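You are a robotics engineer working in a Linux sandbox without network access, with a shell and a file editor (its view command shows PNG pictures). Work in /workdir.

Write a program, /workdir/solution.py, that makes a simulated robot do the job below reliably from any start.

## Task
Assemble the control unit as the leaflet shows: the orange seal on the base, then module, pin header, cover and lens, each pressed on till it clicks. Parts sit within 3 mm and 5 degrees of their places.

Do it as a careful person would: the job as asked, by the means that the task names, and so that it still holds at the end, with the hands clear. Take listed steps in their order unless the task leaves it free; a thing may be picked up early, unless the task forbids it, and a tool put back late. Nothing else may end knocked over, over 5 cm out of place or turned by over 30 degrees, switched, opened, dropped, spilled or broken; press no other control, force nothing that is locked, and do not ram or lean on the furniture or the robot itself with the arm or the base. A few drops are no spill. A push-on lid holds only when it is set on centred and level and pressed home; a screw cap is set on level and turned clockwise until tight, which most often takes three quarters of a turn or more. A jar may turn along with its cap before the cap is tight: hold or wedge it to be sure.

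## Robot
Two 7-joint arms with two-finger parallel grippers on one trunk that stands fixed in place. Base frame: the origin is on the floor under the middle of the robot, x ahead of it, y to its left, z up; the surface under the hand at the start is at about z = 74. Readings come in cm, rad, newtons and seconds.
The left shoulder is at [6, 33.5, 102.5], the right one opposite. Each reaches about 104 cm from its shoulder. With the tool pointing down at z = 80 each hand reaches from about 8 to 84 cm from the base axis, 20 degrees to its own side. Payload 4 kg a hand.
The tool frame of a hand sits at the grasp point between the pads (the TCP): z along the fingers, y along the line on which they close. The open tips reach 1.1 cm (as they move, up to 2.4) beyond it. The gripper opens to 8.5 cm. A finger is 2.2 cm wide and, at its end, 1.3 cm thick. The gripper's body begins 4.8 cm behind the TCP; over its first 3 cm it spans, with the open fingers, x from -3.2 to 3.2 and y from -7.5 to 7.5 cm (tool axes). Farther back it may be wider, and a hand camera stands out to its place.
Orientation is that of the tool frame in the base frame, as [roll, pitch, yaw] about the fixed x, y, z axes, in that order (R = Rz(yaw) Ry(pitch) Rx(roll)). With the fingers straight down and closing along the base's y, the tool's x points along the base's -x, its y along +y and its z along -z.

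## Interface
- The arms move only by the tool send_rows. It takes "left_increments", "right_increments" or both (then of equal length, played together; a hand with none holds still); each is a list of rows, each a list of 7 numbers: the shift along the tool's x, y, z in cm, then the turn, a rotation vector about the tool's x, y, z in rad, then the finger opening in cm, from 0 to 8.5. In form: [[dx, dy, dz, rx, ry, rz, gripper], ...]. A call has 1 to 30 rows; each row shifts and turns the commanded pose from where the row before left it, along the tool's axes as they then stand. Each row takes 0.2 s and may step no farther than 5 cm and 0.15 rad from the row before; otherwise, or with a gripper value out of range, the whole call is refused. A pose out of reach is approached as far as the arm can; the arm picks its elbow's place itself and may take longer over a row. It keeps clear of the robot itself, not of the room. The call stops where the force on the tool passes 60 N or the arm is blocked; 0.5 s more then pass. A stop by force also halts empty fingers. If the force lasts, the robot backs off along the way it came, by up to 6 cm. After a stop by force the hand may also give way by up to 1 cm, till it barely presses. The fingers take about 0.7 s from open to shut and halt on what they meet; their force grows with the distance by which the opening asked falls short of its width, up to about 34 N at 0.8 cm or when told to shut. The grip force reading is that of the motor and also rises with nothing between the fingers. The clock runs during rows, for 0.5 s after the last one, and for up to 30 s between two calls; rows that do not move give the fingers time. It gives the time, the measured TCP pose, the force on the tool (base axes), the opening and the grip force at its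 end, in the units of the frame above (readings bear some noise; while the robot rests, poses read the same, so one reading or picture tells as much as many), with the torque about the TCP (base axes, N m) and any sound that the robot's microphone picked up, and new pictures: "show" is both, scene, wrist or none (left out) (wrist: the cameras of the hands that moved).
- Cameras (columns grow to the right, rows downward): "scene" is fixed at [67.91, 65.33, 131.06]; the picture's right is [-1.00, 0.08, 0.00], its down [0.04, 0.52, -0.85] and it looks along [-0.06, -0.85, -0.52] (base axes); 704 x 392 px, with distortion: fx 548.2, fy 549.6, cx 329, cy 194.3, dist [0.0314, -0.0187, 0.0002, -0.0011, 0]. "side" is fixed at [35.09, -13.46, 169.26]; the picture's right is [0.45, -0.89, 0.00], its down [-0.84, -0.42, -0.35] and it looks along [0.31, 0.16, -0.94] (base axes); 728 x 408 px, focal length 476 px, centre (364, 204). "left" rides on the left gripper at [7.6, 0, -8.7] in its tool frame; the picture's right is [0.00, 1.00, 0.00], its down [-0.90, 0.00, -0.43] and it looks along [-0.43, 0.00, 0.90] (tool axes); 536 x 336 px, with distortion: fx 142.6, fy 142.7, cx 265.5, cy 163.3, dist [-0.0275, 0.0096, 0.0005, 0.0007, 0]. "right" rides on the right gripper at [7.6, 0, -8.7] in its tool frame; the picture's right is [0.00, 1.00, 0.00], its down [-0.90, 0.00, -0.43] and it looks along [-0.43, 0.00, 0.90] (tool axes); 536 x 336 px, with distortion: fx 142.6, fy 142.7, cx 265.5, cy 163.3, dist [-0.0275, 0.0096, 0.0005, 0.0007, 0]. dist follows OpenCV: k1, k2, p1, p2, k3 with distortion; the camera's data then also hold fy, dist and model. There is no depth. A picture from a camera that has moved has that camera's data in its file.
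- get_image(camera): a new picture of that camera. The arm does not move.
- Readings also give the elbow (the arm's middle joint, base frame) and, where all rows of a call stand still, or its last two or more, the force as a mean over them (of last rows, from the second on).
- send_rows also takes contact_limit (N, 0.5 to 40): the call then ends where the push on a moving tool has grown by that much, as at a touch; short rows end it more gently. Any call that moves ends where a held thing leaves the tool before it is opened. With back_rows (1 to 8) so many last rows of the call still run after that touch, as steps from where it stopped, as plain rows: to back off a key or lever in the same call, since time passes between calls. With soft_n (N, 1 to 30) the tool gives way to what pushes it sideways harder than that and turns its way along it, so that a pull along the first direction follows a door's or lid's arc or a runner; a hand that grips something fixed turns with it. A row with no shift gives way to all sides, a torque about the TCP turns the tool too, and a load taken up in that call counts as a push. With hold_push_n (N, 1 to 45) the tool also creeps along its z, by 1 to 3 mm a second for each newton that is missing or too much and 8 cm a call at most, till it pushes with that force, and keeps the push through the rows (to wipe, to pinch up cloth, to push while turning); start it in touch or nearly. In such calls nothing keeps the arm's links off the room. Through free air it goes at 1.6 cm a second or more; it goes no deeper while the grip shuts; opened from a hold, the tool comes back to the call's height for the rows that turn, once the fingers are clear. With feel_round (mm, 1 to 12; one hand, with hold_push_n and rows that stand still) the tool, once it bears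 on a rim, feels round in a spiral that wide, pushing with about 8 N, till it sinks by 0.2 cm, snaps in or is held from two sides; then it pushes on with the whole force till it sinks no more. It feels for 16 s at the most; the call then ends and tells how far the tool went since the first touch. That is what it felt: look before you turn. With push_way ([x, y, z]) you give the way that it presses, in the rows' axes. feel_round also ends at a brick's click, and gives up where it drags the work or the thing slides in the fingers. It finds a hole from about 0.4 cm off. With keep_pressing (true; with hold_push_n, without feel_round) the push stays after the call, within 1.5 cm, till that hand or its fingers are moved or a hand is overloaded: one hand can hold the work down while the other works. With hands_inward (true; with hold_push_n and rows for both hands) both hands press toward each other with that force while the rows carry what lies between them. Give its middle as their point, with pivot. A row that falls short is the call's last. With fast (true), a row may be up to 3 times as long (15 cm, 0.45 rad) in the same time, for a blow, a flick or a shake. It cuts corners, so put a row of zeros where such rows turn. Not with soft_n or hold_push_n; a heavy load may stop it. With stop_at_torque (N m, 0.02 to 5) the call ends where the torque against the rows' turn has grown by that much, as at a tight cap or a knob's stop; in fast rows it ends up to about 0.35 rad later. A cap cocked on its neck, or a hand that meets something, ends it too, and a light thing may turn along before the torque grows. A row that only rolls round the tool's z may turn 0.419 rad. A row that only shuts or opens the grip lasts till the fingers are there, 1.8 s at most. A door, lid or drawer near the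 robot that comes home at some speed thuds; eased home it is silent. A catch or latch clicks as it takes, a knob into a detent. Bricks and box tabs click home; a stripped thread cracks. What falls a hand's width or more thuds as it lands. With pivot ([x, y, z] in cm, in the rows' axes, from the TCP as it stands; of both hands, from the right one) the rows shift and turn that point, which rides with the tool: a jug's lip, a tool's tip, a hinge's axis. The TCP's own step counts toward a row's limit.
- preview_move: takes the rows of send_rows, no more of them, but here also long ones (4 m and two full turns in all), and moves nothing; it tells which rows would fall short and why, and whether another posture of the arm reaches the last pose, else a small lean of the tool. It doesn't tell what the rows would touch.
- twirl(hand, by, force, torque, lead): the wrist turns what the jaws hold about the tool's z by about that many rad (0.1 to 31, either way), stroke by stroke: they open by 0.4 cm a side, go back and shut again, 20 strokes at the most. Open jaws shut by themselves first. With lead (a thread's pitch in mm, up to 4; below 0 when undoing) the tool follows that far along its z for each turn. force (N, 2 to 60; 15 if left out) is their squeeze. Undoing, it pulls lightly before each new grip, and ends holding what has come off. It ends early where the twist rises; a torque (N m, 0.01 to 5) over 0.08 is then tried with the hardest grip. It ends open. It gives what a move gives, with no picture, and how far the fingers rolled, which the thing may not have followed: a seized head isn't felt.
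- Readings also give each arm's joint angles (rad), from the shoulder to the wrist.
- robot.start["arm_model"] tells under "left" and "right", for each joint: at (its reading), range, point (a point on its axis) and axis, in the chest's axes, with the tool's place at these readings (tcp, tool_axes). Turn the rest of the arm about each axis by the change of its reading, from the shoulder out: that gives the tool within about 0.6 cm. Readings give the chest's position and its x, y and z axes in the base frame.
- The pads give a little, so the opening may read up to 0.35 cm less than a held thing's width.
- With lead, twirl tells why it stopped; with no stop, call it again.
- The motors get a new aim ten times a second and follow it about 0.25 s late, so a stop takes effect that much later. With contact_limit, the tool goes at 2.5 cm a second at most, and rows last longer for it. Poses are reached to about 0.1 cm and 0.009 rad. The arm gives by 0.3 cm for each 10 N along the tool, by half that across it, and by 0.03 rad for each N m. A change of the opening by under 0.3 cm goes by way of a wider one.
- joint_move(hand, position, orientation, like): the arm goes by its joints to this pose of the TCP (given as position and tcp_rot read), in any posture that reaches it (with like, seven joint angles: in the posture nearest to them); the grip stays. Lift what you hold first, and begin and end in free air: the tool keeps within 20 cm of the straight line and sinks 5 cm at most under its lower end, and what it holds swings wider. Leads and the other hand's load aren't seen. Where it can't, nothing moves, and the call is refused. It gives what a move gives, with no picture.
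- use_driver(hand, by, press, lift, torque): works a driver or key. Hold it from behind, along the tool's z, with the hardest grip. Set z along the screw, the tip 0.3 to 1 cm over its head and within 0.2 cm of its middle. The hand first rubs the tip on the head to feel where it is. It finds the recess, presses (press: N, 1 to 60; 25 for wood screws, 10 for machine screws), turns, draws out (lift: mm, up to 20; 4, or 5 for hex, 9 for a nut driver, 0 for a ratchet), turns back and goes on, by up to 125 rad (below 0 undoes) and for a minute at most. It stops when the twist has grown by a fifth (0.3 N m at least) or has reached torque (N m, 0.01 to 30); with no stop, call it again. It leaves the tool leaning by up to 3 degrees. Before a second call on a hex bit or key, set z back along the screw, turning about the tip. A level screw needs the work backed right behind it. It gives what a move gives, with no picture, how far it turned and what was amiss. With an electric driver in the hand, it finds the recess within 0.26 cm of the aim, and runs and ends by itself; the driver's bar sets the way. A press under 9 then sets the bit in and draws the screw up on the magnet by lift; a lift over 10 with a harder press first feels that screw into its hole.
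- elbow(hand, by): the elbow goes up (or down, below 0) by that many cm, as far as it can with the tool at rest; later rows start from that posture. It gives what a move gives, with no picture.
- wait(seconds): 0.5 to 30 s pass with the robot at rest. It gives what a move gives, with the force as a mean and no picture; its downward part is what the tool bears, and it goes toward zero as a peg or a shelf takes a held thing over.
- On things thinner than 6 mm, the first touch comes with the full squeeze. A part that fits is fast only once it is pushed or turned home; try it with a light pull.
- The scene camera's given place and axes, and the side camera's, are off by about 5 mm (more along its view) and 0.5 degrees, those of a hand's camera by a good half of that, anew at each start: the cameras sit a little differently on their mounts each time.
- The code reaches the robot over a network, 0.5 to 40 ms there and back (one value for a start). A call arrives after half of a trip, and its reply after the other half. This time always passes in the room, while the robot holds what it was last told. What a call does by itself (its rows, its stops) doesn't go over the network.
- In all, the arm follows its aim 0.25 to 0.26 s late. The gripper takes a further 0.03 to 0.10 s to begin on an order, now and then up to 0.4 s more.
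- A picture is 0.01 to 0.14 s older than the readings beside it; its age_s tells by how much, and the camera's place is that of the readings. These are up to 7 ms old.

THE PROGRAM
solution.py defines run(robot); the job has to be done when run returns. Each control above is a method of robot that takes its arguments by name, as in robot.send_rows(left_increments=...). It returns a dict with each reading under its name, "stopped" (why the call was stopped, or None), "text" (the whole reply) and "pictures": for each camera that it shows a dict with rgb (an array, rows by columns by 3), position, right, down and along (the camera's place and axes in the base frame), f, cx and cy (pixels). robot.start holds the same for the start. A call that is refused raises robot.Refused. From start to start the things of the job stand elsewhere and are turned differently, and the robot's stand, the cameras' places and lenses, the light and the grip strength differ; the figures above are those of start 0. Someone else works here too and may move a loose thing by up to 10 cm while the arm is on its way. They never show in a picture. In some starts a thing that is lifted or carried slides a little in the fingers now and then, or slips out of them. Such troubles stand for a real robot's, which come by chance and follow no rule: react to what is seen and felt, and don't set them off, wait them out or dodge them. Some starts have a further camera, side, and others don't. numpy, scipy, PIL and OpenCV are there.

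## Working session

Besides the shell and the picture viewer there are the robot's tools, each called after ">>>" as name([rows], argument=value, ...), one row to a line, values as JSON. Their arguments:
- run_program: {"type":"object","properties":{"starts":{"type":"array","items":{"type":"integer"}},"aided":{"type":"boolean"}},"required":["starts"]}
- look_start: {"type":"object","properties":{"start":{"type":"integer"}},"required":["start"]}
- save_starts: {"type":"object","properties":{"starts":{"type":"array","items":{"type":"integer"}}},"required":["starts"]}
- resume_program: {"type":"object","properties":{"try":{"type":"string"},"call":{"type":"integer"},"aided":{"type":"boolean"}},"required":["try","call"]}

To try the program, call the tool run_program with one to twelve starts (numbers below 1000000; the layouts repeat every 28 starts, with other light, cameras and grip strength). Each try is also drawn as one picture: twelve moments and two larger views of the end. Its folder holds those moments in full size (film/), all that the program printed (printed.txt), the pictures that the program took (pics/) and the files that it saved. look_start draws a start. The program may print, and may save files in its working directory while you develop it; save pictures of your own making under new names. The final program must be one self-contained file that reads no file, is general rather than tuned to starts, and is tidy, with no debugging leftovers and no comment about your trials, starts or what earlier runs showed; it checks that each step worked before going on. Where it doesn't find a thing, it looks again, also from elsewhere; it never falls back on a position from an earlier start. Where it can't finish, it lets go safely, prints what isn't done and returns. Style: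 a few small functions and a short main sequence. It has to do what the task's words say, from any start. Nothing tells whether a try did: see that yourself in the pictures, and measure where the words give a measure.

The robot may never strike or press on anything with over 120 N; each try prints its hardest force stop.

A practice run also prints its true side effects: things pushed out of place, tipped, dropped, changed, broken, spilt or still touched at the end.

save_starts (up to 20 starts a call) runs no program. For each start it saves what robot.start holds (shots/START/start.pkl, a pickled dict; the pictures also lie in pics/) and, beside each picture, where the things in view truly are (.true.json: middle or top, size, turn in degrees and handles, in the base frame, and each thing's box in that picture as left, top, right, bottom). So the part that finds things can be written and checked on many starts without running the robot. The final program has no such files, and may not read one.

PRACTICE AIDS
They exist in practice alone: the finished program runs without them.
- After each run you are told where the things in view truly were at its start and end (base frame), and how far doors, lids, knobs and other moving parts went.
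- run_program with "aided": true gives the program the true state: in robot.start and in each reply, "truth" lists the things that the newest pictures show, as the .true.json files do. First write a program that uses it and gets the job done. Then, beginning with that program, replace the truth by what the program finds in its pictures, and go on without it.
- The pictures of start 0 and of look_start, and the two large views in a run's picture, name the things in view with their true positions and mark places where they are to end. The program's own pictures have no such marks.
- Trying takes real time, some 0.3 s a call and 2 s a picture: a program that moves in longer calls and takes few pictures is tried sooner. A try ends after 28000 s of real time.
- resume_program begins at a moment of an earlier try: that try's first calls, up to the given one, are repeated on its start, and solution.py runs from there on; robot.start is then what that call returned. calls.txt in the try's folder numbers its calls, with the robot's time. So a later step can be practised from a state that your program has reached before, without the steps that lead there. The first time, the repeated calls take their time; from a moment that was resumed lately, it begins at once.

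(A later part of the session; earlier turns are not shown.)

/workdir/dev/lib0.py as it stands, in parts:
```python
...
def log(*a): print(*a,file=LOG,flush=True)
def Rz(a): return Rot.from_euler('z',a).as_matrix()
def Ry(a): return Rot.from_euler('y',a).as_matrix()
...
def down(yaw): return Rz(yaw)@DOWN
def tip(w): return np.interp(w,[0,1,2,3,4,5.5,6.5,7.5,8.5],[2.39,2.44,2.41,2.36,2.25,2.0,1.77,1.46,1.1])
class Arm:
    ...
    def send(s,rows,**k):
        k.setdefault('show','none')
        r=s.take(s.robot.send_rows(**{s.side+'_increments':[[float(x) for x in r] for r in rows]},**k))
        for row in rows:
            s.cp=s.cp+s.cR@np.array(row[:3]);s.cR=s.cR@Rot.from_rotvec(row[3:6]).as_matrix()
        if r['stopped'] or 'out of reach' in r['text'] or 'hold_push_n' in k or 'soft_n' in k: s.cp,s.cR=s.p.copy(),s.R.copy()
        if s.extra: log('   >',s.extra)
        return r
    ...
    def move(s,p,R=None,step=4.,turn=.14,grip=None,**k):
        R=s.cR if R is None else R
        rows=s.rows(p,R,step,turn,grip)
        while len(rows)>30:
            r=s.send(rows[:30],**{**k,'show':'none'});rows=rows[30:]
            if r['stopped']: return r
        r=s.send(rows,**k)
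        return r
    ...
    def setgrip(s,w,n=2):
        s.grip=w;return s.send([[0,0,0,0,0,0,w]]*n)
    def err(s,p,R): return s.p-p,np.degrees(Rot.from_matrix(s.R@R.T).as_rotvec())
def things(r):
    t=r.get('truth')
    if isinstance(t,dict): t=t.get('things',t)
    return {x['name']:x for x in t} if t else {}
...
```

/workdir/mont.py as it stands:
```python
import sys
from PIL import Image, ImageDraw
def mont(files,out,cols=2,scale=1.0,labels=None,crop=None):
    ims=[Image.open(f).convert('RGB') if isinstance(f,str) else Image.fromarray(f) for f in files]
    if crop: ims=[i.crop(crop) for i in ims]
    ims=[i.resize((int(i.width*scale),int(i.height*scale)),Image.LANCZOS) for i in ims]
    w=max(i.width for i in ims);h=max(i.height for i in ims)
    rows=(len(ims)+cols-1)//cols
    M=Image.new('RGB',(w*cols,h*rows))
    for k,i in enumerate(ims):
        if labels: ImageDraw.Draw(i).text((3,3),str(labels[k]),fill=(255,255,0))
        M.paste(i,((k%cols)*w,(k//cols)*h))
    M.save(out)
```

View /tmp/a.png

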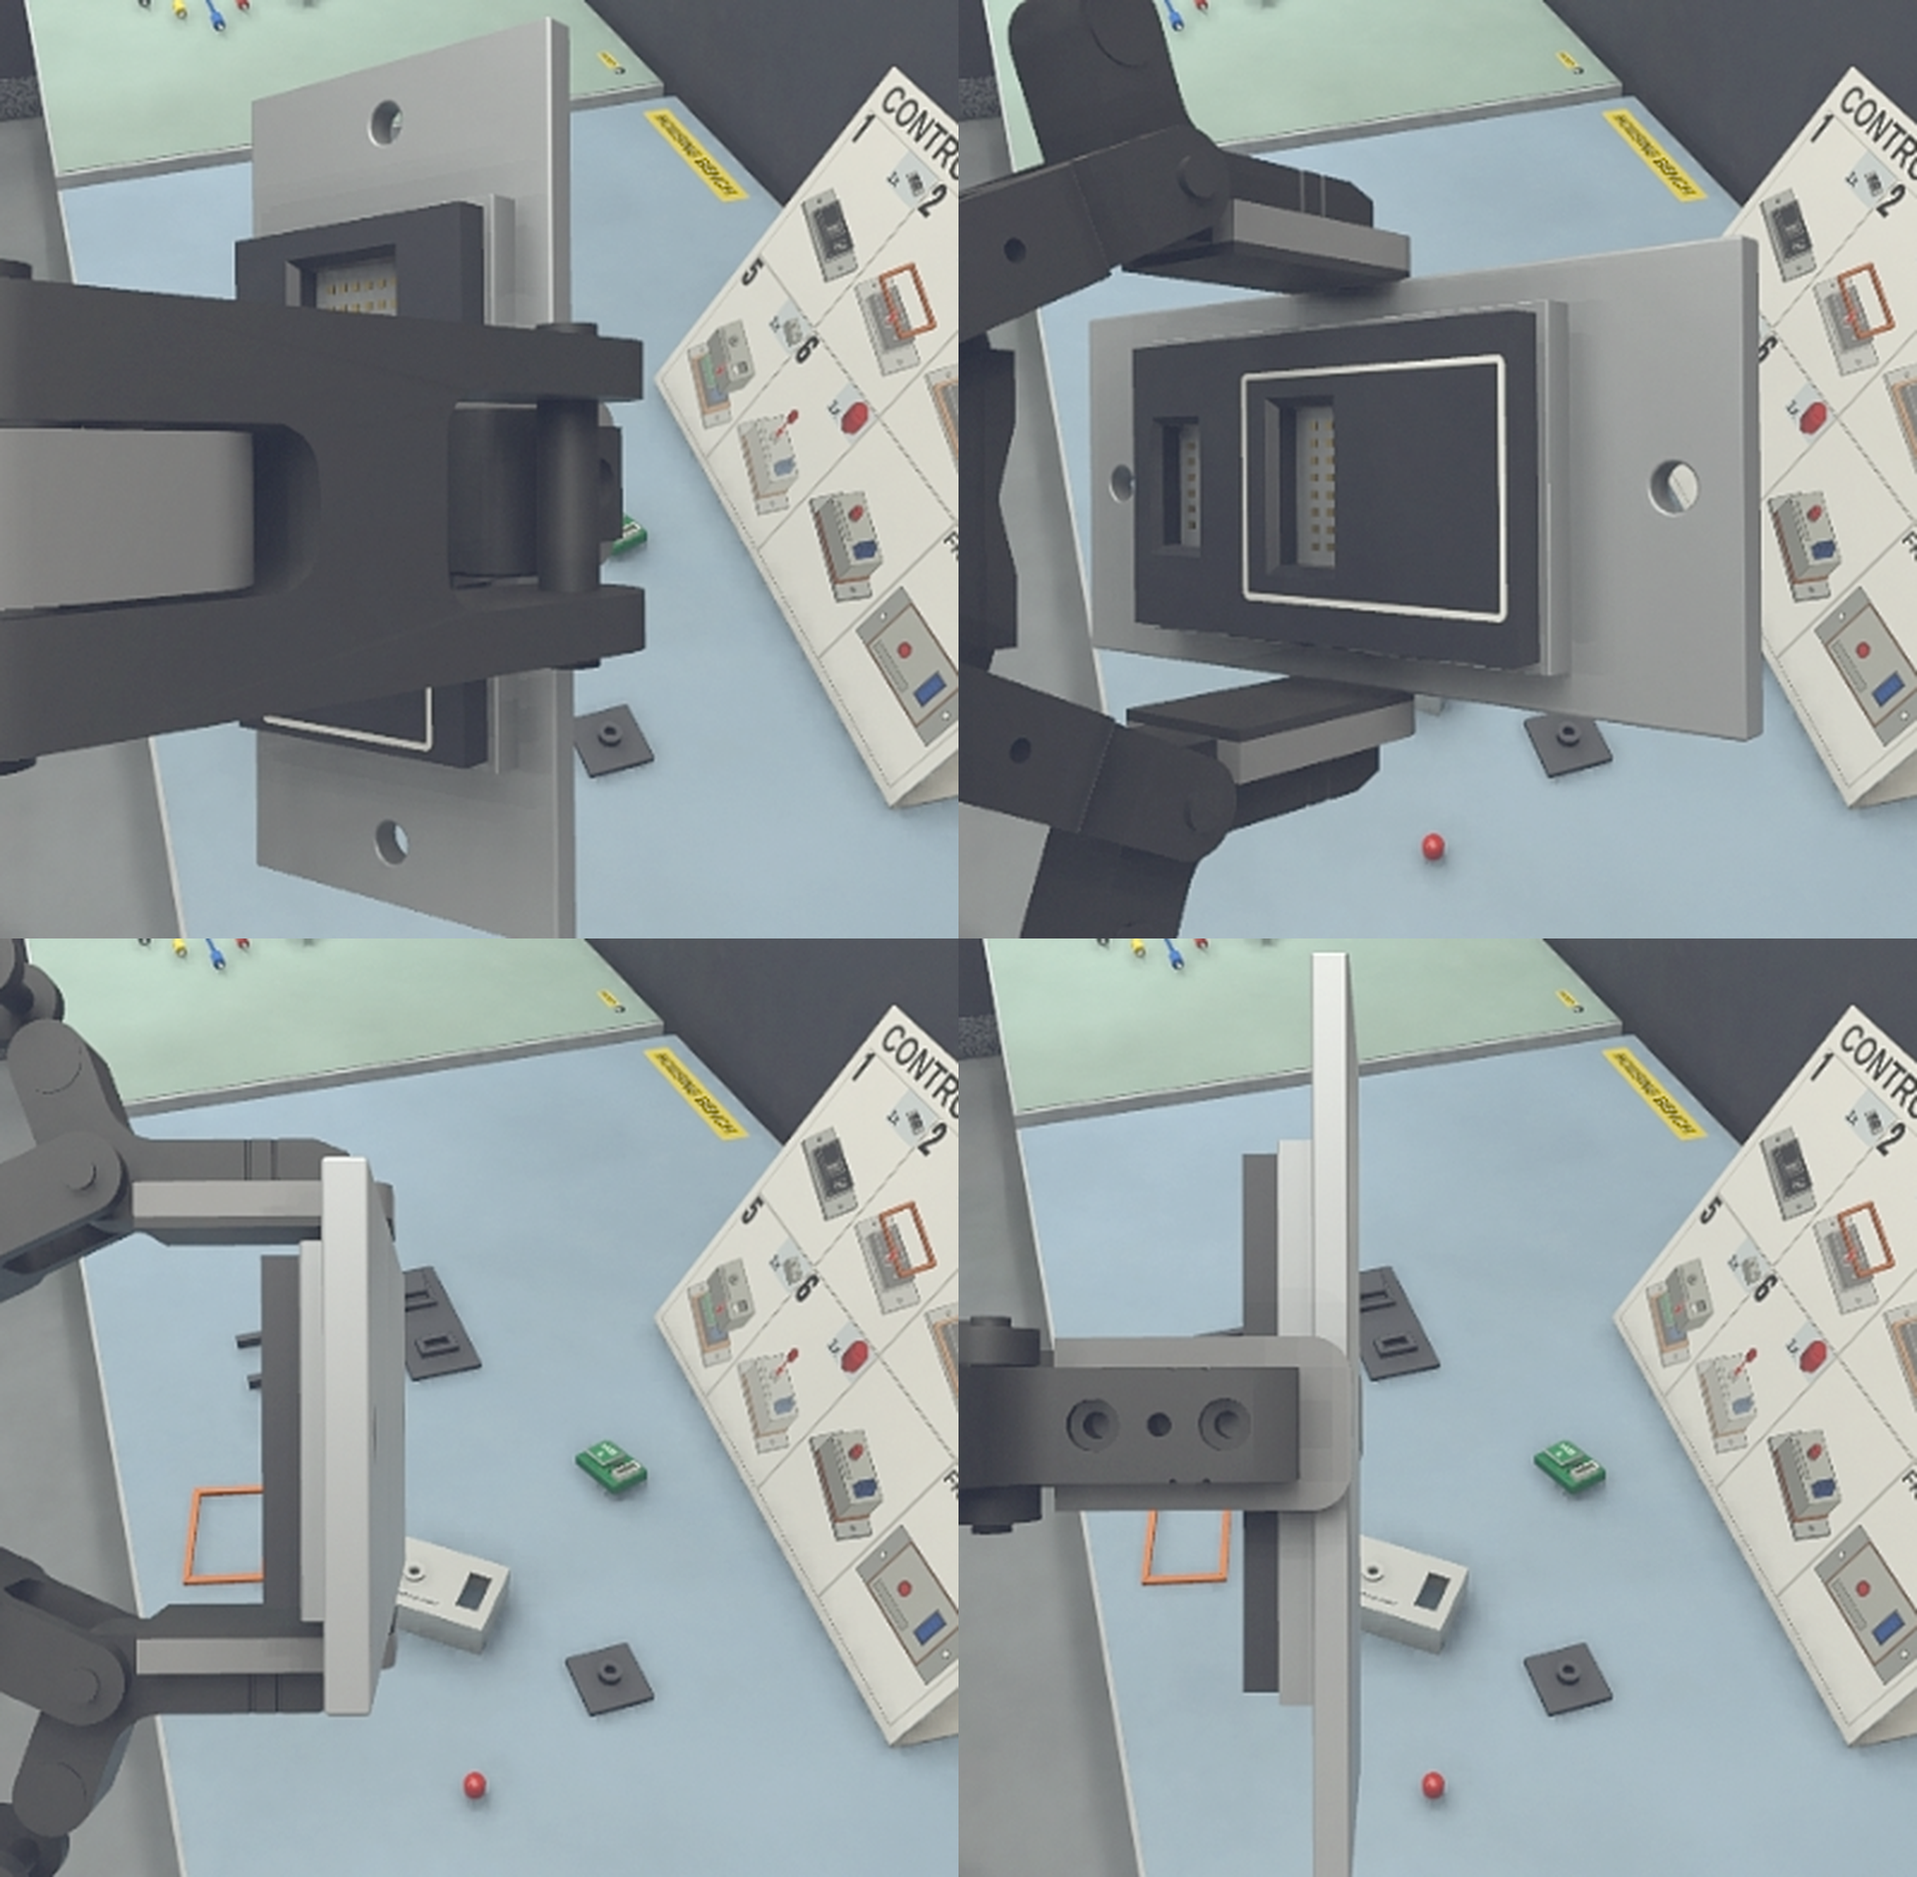

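```bash
cd /workdir; cat > dev/meas.py <<'E'
import pickle,numpy as np,cv2
from scipy.spatial.transform import Rotation as Rot
from scipy.optimize import least_squares
np.set_printoptions(precision=3,suppress=True)
def proj(pic,P,d=np.zeros(6)):
    R=np.stack([pic['right'],pic['down'],pic['along']],1)@Rot.from_rotvec(d[3:]).as_matrix()
    q=(P-pic['position']-d[:3])@R
    K=np.array([[pic['f'],0,pic['cx']],[0,pic.get('fy',pic['f']),pic['cy']],[0,0,1.]])
    return cv2.projectPoints(q.reshape(-1,3),np.zeros(3),np.zeros(3),K,np.array(pic.get('dist',np.zeros(5)),float))[0].reshape(-1,2)
def solve(views,obs,dims,side,cam,T0,fixed={}):
    names=list(dims)
    def res(x):
        env=dict(zip(names,x[12:]));env.update(fixed);out=[]
        for k,pts in obs.items():
            r,pic=views[k];Rt=Rot.from_euler('xyz',r[side+'_tcp_rot']).as_matrix();pt=np.array(r[side+'_position'])
            Ro=Rot.from_rotvec(x[3:6]).as_matrix()@T0[0]
            P=np.array([eval(e,{},env) for e,_ in pts],float)
            W=(P@Ro.T+T0[1]+x[:3])@Rt.T+pt
            out.append((proj(pic,W,x[6:12])-np.array([u for _,u in pts])).ravel())
        out.append(x[6:9]/0.5*0.3);out.append(x[9:12]/0.01*0.3);out.append((x[12:]-np.array(list(dims.values())))*0.05)
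        return np.concatenate(out)
    s=least_squares(res,np.r_[np.zeros(12),list(dims.values())],loss='soft_l1')
    print('rms',np.sqrt(np.mean(s.fun**2)).round(2),'max',np.abs(s.fun).max().round(1),'hand',s.x[:6],'cam',s.x[6:12])
    print({n:round(float(v),3) for n,v in zip(names,s.x[12:])})
    return s
def mk(X0,Y0,sc,x0,y0): return lambda X,Y:((X-X0)/sc+x0-.5,(Y-Y0)/sc+y0-.5)
E
cat > /tmp/m1.py <<'E'
import sys;sys.path.insert(0,'/workdir/dev')
from meas import *
S=pickle.load(open('/workdir/runs/007_start20/shots.pkl','rb'))
V={x[1]:(x[2],x[3]['pictures']['scene']) for x in S if x[0]=='housing base' and x[1]!='hand'}
u0=mk(0,0,2.4,150,0);u1=mk(960,0,2.4,150,0);u2=mk(0,940.8,2.4,150,0);u3=mk(960,940.8,2.4,150,0)
obs={1:[('6.2,-W,h1',u1(1091,321)),('6.2,W,h1',u1(1094,647)),('-6.2,-W,h1',u1(1746,236)),('-6.2,W,h1',u1(1750,741)),('-6.2,-W,0',u1(1761,241)),('-6.2,W,0',u1(1765,737)),
('ho,0,h1',u1(1124,483)),('-ho,0,h1',u1(1676,488)),('-sx,-sy,h2',u1(1549,300)),('-sx,sy,h2',u1(1552,677)),
('bx,-by,h3',u1(1134,350)),('bx,by,h3',u1(1136,623)),('-bx,-by,h3',u1(1516,309)),('-bx,by,h3',u1(1519,669)),
('wx1,-wy,h3',u1(1246,377)),('wx1,wy,h3',u1(1248,597)),('wx0,-wy,h3',u1(1504,358)),('wx0,wy,h3',u1(1507,620)),
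('mx1,-my,h3',u1(1267,400)),('mx1,my,h3',u1(1267,573)),('mx0,-my,h3',u1(1336,396)),('mx0,my,h3',u1(1337,578)),
('hx1,-hy,h3',u1(1153,418)),('hx1,hy,h3',u1(1155,556)),('hx0,-hy,h3',u1(1202,416)),('hx0,hy,h3',u1(1203,559)),
('mx1-c,-my+c,h3-cz',u1(1283,408)),('mx1-c,my-c,h3-cz',u1(1284,565)),('mx1-c,my-c,h4',u1(1300,563))],
3:[('bx,by,h3',u3(1245,1156)),('-bx,by,h3',u3(1246,1695)),('sx,sy,h2',u3(1281,1142)),('-sx,sy,h2',u3(1282,1707)),('6.2,W,h1',u3(1315,955)),('6.2,W,0',u3(1349,955))],
2:[('-bx,-by,h3',u2(262,1258)),('-bx,by,h3',u2(264,1608)),('-sx,-sy,h2',u2(301,1243)),('-sx,sy,h2',u2(303,1623)),('-6.2,-W,h1',u2(322,1160)),('-6.2,W,h1',u2(325,1718)),('-6.2,-W,0',u2(366,1160)),('-6.2,W,0',u2(370,1718))],
0:[('6.2,W,h1',u0(550,17)),('6.2,-W,h1',u0(252,102)),('-6.2,-W,h1',u0(258,866)),('ho,0,h1',u0(386,122)),('-ho,0,h1',u0(392,844)),('bx,by,h3',u0(462,201)),('bx,-by,h3',u0(235,241)),('sx,sy,h2',u0(495,194)),('-sx,sy,h2',u0(499,773)),('-bx,by,h3',u0(466,769)),('hx1,hy,h3',u0(396,245)),('hx1,-hy,h3',u0(286,262))]}
dims=dict(W=2.95,h1=.45,h2=.95,h3=1.45,h4=.95,ho=5.2,sx=3.85,sy=2.35,bx=3.7,by=2.2,wx1=1,wx0=-3.4,wy=1.6,mx1=.6,mx0=-.6,my=1.3,hx1=3.2,hx0=2,hy=1.2,c=.15,cz=.2)
for R0 in (np.diag([-1.,1,-1]),np.diag([1.,-1,-1])): solve(V,obs,dims,'right','scene',(R0,np.array([0,0,1.9])))
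E
python3 /tmp/m1.py; D=runs/007_start20; python3 -c "
from mont import *
import pickle
S=pickle.load(open('$D/shots.pkl','rb'))
g={(x[0],x[1]):x[3]['pictures']['scene']['rgb'] for x in S if x[1]!='hand'}
import numpy as np
gm=lambda a:(255*(a/255.)**0.8).astype(np.uint8)
mont([gm(g['housing cover',k]) for k in (1,5,3)]+[gm(g['pin header',k]) for k in (1,2,3,4,5)]+[gm(g['housing cover',2])],f'/tmp/a.png',3,1.8,crop=(190,30,530,380))
"
```

```text
rms 26.85 max 144.8 hand [ 0.493  0.463  0.664 -0.204 -0.001 -3.131] cam [ 4.244  0.789 -0.871 -0.004 -0.207  0.007]
{'W': 2.593, 'h1': 0.396, 'h2': 1.0, 'h3': 1.437, 'h4': 0.946, 'ho': 4.958, 'sx': 4.167, 'sy': 2.077, 'bx': 3.998, 'by': 1.951, 'wx1': 0.689, 'wx0': -3.832, 'wy': 1.471, 'mx1': 0.269, 'mx0': -1.087, 'my': 1.155, 'hx1': 2.863, 'hx0': 1.681, 'hy': 0.983, 'c': 0.097, 'cz': 0.206}
rms 26.85 max 144.8 hand [ 0.493  0.463  0.664 -0.001  0.13   0.004] cam [ 4.244  0.789 -0.871 -0.004 -0.207  0.007]
{'W': 2.593, 'h1': 0.396, 'h2': 1.0, 'h3': 1.437, 'h4': 0.946, 'ho': 4.958, 'sx': 4.167, 'sy': 2.077, 'bx': 3.998, 'by': 1.951, 'wx1': 0.689, 'wx0': -3.832, 'wy': 1.471, 'mx1': 0.269, 'mx0': -1.087, 'my': 1.155, 'hx1': 2.863, 'hx0': 1.681, 'hy': 0.983, 'c': 0.097, 'cz': 0.206}
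```

View /tmp/a.png

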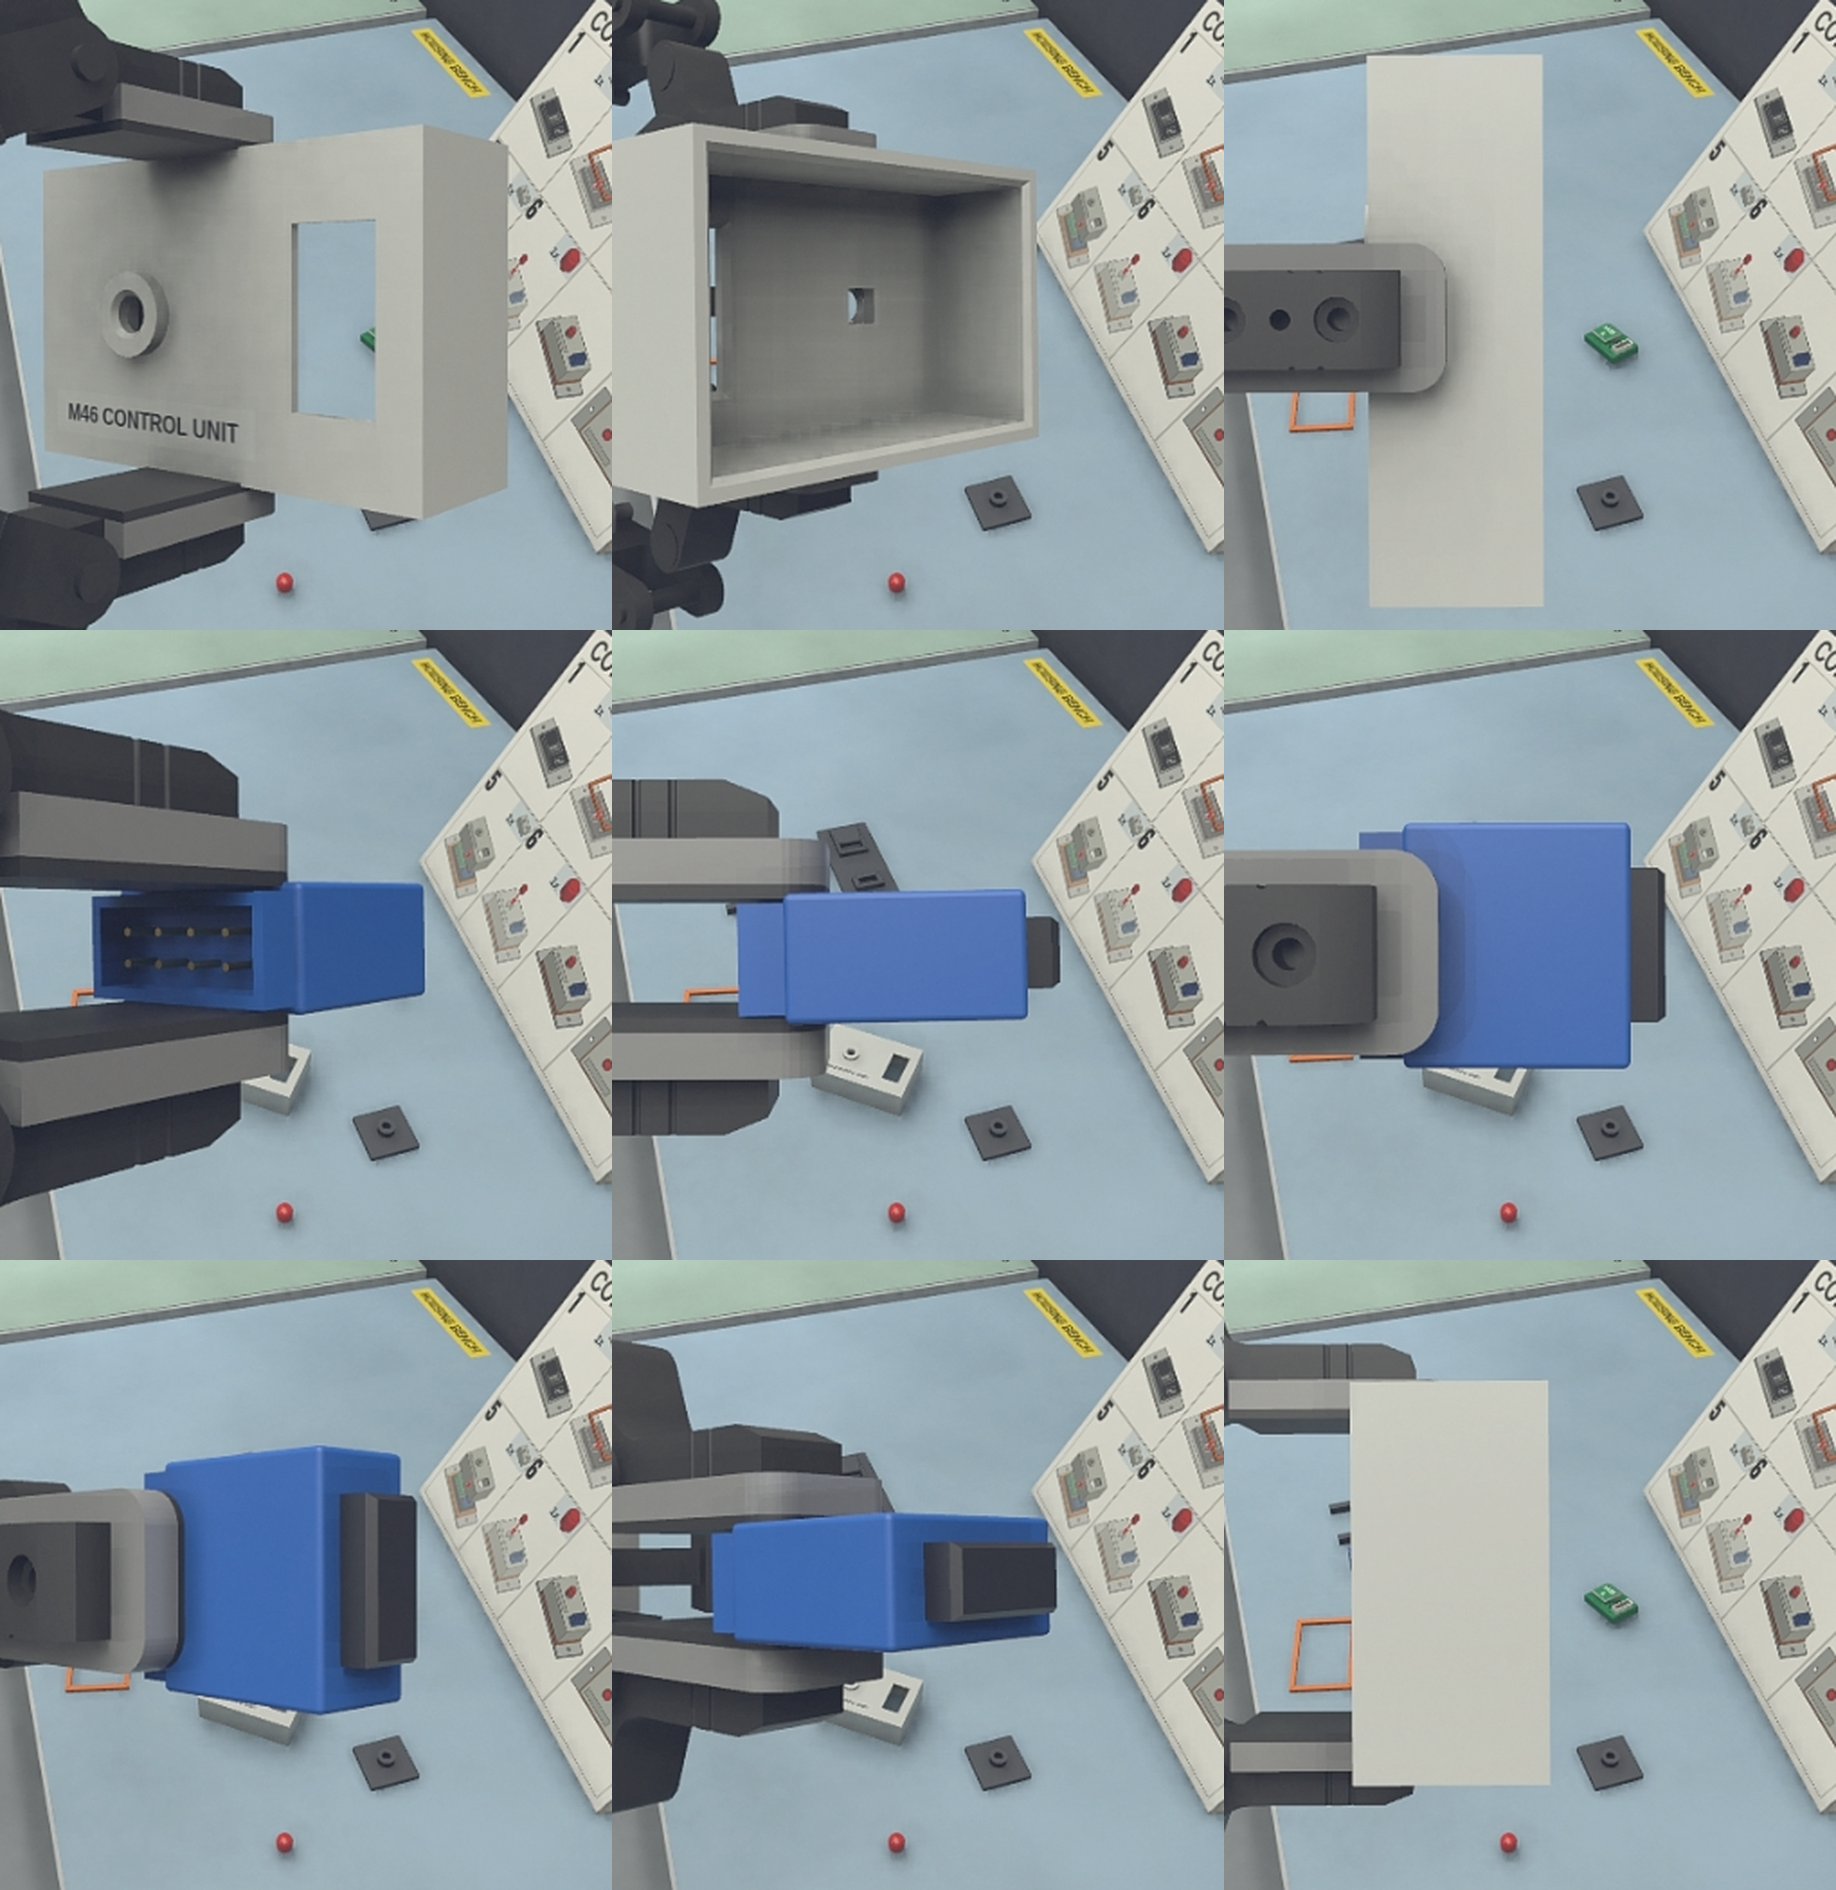

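```bash
cd /workdir; python3 - <<'E'
s=open('/tmp/m1.py').read()
s=s.replace("dims=dict(W=2.95","""for k in (0,3): obs[k]=[(e.split(',')[0]+',-('+e.split(',')[1]+'),'+e.split(',')[2],u) for e,u in obs[k]]
dims=dict(W=2.95""").replace("for R0 in (np.diag([-1.,1,-1]),np.diag([1.,-1,-1])):","for R0 in (np.diag([1.,-1,-1]),):")
s+='''
c=lambda i,j:mk(612*i,630*j,1.8,190,30)
V={x[1]:(x[2],x[3]['pictures']['scene']) for x in S if x[0]=='housing cover' and x[1]!='hand'}
def P(u,*a): return [(a[i],u(*a[i+1])) for i in range(0,len(a),2)]
obs={1:P(c(0,0),'-L,W,H',(43,171),'-L,-W,H',(45,450),'L,W,H',(423,123),'L,-W,H',(424,518),'L,W,0',(507,147),'L,-W,0',(507,488),'wx0,wy,H',(291,223),'wx0,-wy,H',(292,411),'wx1,wy,H',(375,218),'wx1,-wy,H',(376,421),'bx,0,Hb',(129,313),'bx,br,Hb',(129,270),'bx,-br,Hb',(129,358),'bx,r1,Hb',(129,289),'bx,-r1,Hb',(129,337),'bx,r2,Hb-.1',(131,296),'bx,-r2,Hb-.1',(131,331),'bx+br,0,H',(168,313),'bx+br,0,Hb',(157,313)),
5:P(c(1,0),'L,W,0',(692,122),'L,-W,0',(697,507),'-L,W,0',(1036,171),'-L,-W,0',(1038,437),'L-t,W-t,0',(706,139),'L-t,t-W,0',(709,490),'t-L,W-t,0',(1030,180),'t-L,t-W,0',(1032,428),'t2-L,W-t2,.1',(1023,186),'t2-L,t2-W,.1',(1025,421)),
3:P(c(2,0),'-L,W,H',(1367,54),'L,W,H',(1370,606),'-L,W,0',(1542,56),'L,W,0',(1544,606)),
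2:P(c(2,2),'L,W,H',(1350,1383),'L,-W,H',(1352,1785),'L,W,0',(1548,1381),'L,-W,0',(1550,1784))}
solve(V,obs,dict(L=4.25,W=2.75,H=2.7,Hb=3,wx0=2,wx1=3.5,wy=1.5,bx=-1.3,br=.7,r1=.4,r2=.3,t=.2,t2=.3),'right','scene',(np.diag([-1.,1,-1]),np.array([0,0,3.4])))
V={x[1]:(x[2],x[3]['pictures']['scene']) for x in S if x[0]=='pin header' and x[1]!='hand'}
obs={2:P(c(1,1),'-a,b,z2',(783,893),'a,b,z2',(785,1024),'-a,b,z1',(1026,888),'a,b,z1',(1028,1018),'-a2,b2,z3',(737,904),'a2,b2,z3',(739,1016),'-pa,pb,pc',(1051,916),'pa,pb,pc',(1052,988),'pc-pa,pb-pc,0',(1059,924)),
3:P(c(2,1),'-a,-b,z2',(1403,822),'-a,b,z2',(1405,1068),'-a,-b,z1',(1630,822),'-a,b,z1',(1631,1068),'-a2,-b2,z3',(1360,832),'-a2,b2,z3',(1361,1058),'-pa,-pb,pc',(1656,868),'-pa,pb,pc',(1657,1022),'pc-pa,pc-pb,0',(1664,875)),
1:P(c(0,1),'-a2,-b2,z3',(92,897),'a2,-b2,z3',(94,998),'-a2,b2,z3',(262,890),'a2,b2,z3',(264,1008),'-a3,-b3,z3',(101,908),'a3,-b3,z3',(102,987),'-a3,b3,z3',(251,905),'a3,b3,z3',(253,994)),
4:P(c(0,2),'pc-pa,pc-pb,0',(379,1497),'pc-pa,pb-pc,0',(380,1663),'pa-pc,pc-pb,0',(416,1503),'pa-pc,pb-pc,0',(416,1657))}
for R0 in (np.array([[0,1,0],[1,0,0],[0,0,-1.]]),-np.array([[0,1,0],[1,0,0],[0,0,1.]])):
  solve(V,obs,dict(a=.7,z1=.4,z2=3.05,z3=3.55,a2=.6,b2=1.3,a3=.5,b3=1.15,pa=.4,pb=.9,pc=.1),'right','scene',(R0,np.array([0,0,5.])),dict(b=1.4))
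'''
open('/tmp/m1.py','w').write(s)
E
python3 /tmp/m1.py; python3 -c "
from mont import *
import pickle
S=pickle.load(open('runs/006_start0/shots.pkl','rb'))
g={(x[0],x[1]):x[3]['pictures']['side']['rgb'] for x in S if x[1]!='hand'}
import numpy as np
o=lambda n:np.array(Image.open(f'runs/005_start0/pics/{n}_side.png').convert('RGB'))
mont([o('012'),o('014'),o('016'),g['driver module',2],g['signal lens',2],g['signal lens',4]],f'/tmp/a.png',3,2.4,crop=(280,100,520,360))
"
```

```text
rms 0.3 max 0.9 hand [-0.02  -0.012  0.046  0.006 -0.008  0.002] cam [-0.016 -0.159  0.543 -0.004  0.001  0.01 ]
{'W': 2.929, 'h1': 0.456, 'h2': 0.956, 'h3': 1.473, 'h4': 0.917, 'ho': 5.319, 'sx': 3.84, 'sy': 2.356, 'bx': 3.701, 'by': 2.196, 'wx1': 1.132, 'wx0': -3.513, 'wy': 1.621, 'mx1': 0.712, 'mx0': -0.664, 'my': 1.257, 'hx1': 3.262, 'hx0': 2.117, 'hy': 1.085, 'c': 0.115, 'cz': 0.224}
rms 0.43 max 2.0 hand [-0.224 -0.017  0.102 -0.001 -0.004  0.004] cam [ 0.085 -0.005  0.358 -0.003 -0.005  0.006]
{'L': 4.191, 'W': 2.711, 'H': 2.66, 'Hb': 2.886, 'wx0': 1.92, 'wx1': 3.438, 'wy': 1.439, 'bx': -1.519, 'br': 0.756, 'r1': 0.418, 'r2': 0.306, 't': 0.203, 't2': 0.323}
rms 18.92 max 82.3 hand [-1.91  -2.309 14.778 -0.001  0.016 -0.023] cam [ -4.417 -35.759  33.335  -0.022  -0.003  -0.002]
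{'a': -3.936, 'z1': 1.136, 'z2': 15.658, 'z3': 17.915, 'a2': -3.281, 'b2': -7.054, 'a3': -2.535, 'b3': -6.288, 'pa': -2.033, 'pb': -4.62, 'pc': -0.403}
rms 0.69 max 2.0 hand [-0.022 -0.05   0.179 -0.006 -0.004 -0.004] cam [ 0.333 -0.171  0.548 -0.014 -0.019  0.008]
{'a': 0.685, 'z1': 0.422, 'z2': 2.996, 'z3': 3.494, 'a2': 0.598, 'b2': 1.317, 'a3': 0.46, 'b3': 1.176, 'pa': 0.389, 'pb': 0.905, 'pc': 0.077}
```

View /tmp/a.png

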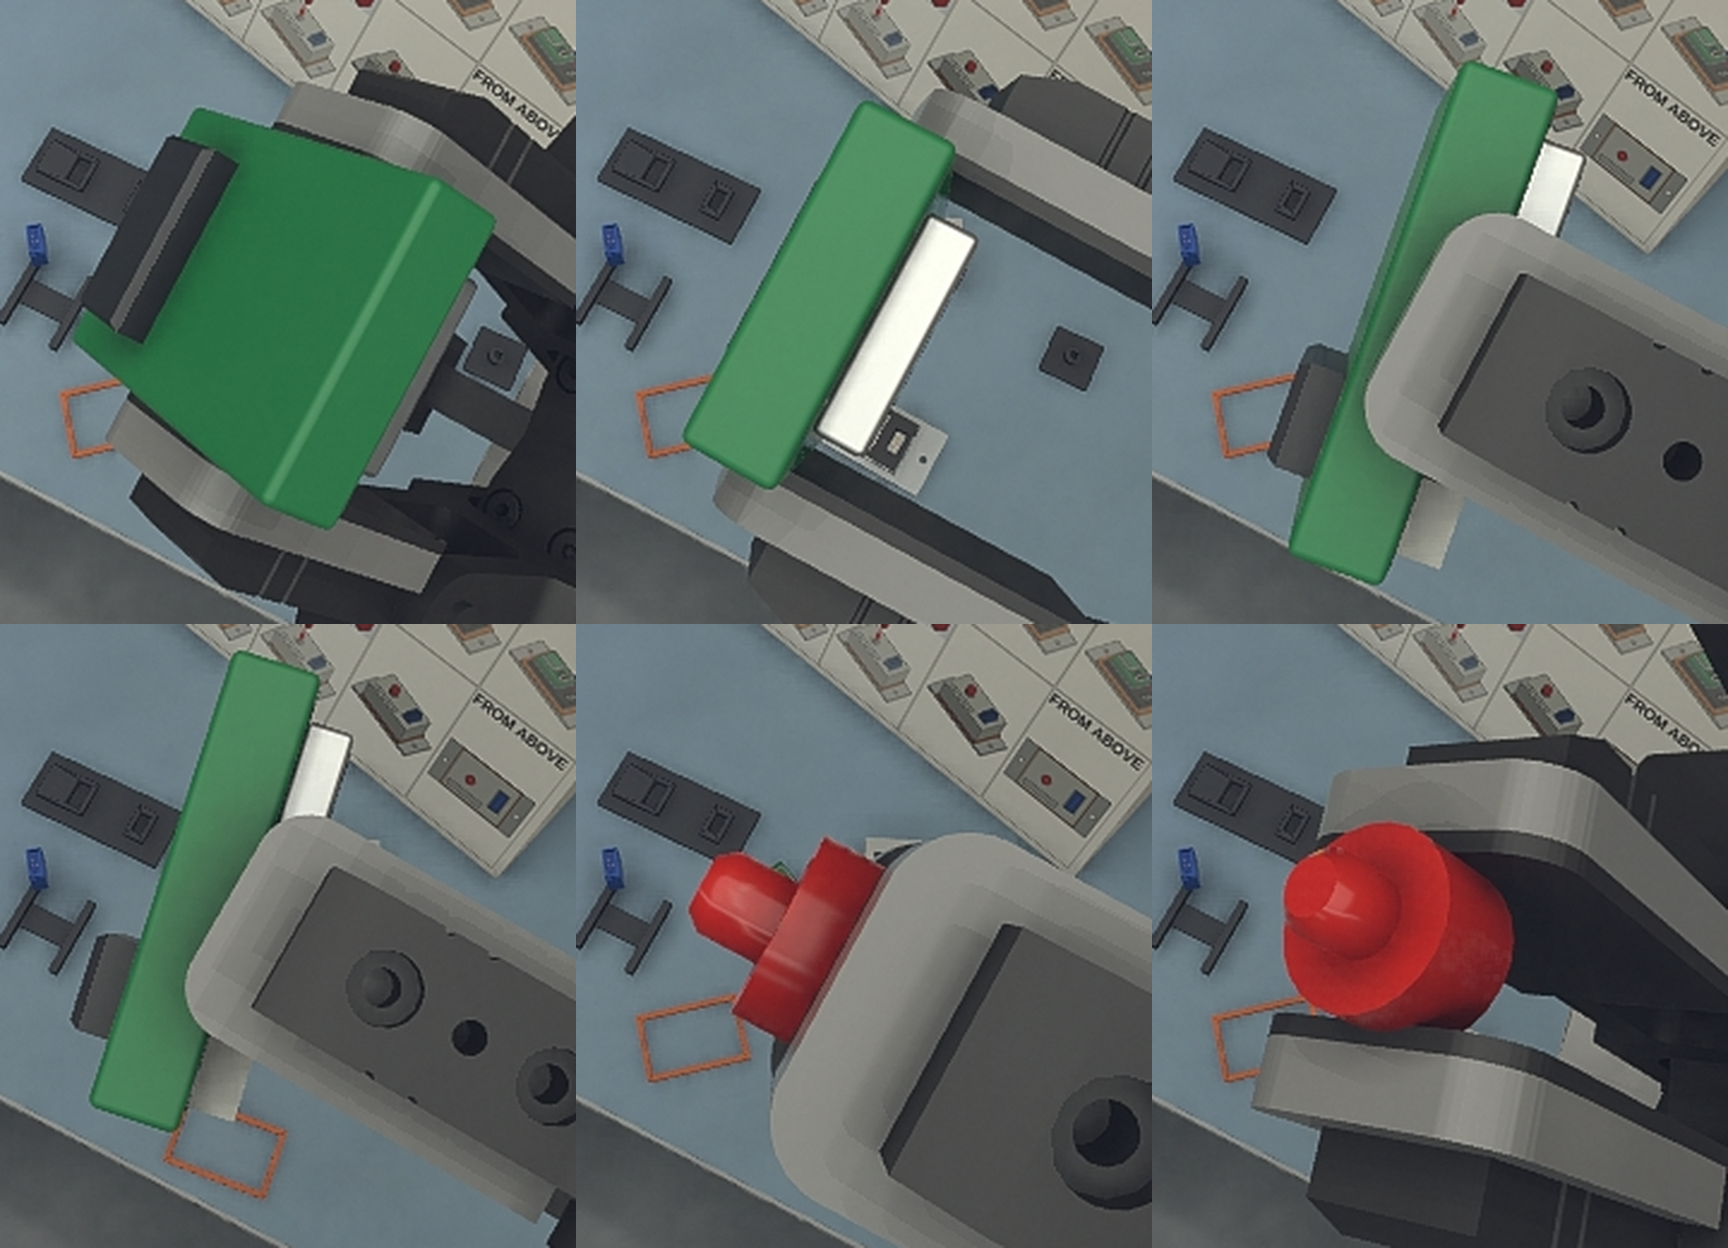

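```bash
cd /workdir && cat > dev/e4.py <<'E'
def run(robot):
    R_=Arm(robot,'right');L_=Arm(robot,'left')
    L_.move([40,42,98],down(-0.5));R_.move([40,-42,98],down(-0.5))
    def truth(H):
        T=things(robot.get_image(camera='scene'));T.update(things(robot.get_image(camera=H.side)));return T
    # name, hand, width, grip axis, tip z over part bottom, pre-open, seat x, seat z (part bottom over bench), symmetry
    for name,H,w,ax,tz,pre,sx,sz,sym in [('frame seal',L_,5.8,0,0.05,7,0,0.456,2),('driver module',L_,3.2,0,0.5,5,-1.19,1.05,1),('pin header',R_,1.4,1,2.0,3.5,2.7,1.05,2),('housing cover',R_,5.5,0,1.3,7.2,0,0.856,1),('signal lens',R_,1.34,0,0.75,3,-1.54,3.2,0)]:
        T=truth(H);c=np.array(T[name]['centre']);th=np.radians(T[name]['yaw']);b=np.array(T['housing base']['centre']);tb=np.radians(T['housing base']['yaw'])
        if sym==0: th=tb=-1.0
        best=None
        for k in range(-6,6):
            for j in range(-6,6):
                a=th+ax*np.pi/2+k*np.pi;e=a+tb-th+j*2*np.pi/max(sym,1)
                cost=max(abs(a+1.7),abs(e+1.7))
                if best is None or cost<best[0]: best=(cost,a,e)
        _,a,e=best
        R=down(a);Re=down(e)
        if name=='driver module':
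            tilt=Rz(th)@Ry(np.radians(-T[name]['tilt']))@Rz(-th);R=tilt@R
            p=c+tilt@np.array([0,0,-0.9+tz+tip(w)])
        else: p=np.array([c[0],c[1],74+tz+tip(w)])
        def swing(p,a0,a1):
            n=int(abs(a1-a0)/1.5)+1;p0=H.cp.copy()
            for i in range(1,n+1): H.move(p0+(np.array(p)-p0)*i/n,down(a0+(a1-a0)*i/n))
        H.grip=pre;swing([*p[:2],83],-.5,a);H.move(p+[0,0,1.5],R,step=2);H.move(p,R,step=.5)
        H.setgrip(w-0.8,5);log(name,'grip',H.opening,H.r[H.side+'_gripper_force'],H.err(p,R),H.f)
        H.move([*p[:2],83.5],R,step=2)
        g=b+Rz(tb)@[sx,0,0];g[2]=74+sz+tz+tip(w)
        swing([*g[:2],83.5],a,e)
        H.move(g+[0,0,1.8],Re,step=1)
        T=truth(H);log('over',T[name],H.p,g)
        H.send([[0,0,0,0,0,0,H.grip]]*3);f0=H.f.copy()
        for i in range(22):
            H.move(H.cp-[0,0,0.3 if i<4 else 0.1]);s=list(H.extra)
            H.send([[0,0,0,0,0,0,H.grip]]*2)
            log('  ',H.cp[2]-g[2],H.p-g,H.f-f0)
            if H.f[2]-f0[2]>30: break
        T=truth(H);log('pressed',T[name],T['housing base'])
        H.move(H.p);H.setgrip(w+0.8,4);H.move(H.p+[0,0,7],step=2)
        T=truth(H);log('after',T[name],T['housing base'])
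        swing([40,42 if H is L_ else -42,98],e,-.5)
E
cat dev/lib0.py dev/e4.py > solution.py
```

```text
(no output)
```

>>> run_program(starts=[7], aided=true)

```text
start 7: the program ran to its end; ended at 301 s after 332 calls; force stops 0; side effects: none; picture: runs/008_start7/film.png
truly, at the start (base frame, cm): housing base middle [54.6, 8.3, 74.7], turned -11.0 degrees; frame seal middle [69.1, 2.8, 74.2], turned -127.0 degrees; driver module middle [49.3, 18.9, 74.8], turned -135.0 degrees; pin header middle [61.4, -6.9, 75.8], turned 123.0 degrees; housing cover middle [51.4, -18.8, 75.5], turned 37.0 degrees; signal lens middle [59.6, -1.1, 74.8], turned 87.0 degrees; seal rest middle [56.5, 18.0, 74.5], turned -90.0 degrees; lens stand middle [69.5, -19.0, 74.6], turned -90.0 degrees; header stand middle [68.5, 19.0, 74.6], turned -90.0 degrees; control unit leaflet middle [88.9, 6.2, 87.3], turned -87.0 degrees
truly, at the end (base frame, cm): housing base middle [50.2, 1.9, 74.7], turned -16.0 degrees; frame seal middle [69.1, 2.8, 74.2], turned -127.0 degrees; driver module middle [49.3, 18.9, 74.8], turned -135.0 degrees; pin header middle [52.8, 1.2, 76.8], turned 165.0 degrees; housing cover middle [50.2, 1.9, 76.4], turned -16.0 degrees; signal lens middle [49.6, 3.4, 78.5], turned 88.0 degrees; seal rest middle [56.5, 18.0, 74.5], turned -90.0 degrees; header stand middle [68.5, 19.0, 74.6], turned -90.0 degrees; lens stand middle [69.5, -19.0, 74.6], turned -90.0 degrees
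```

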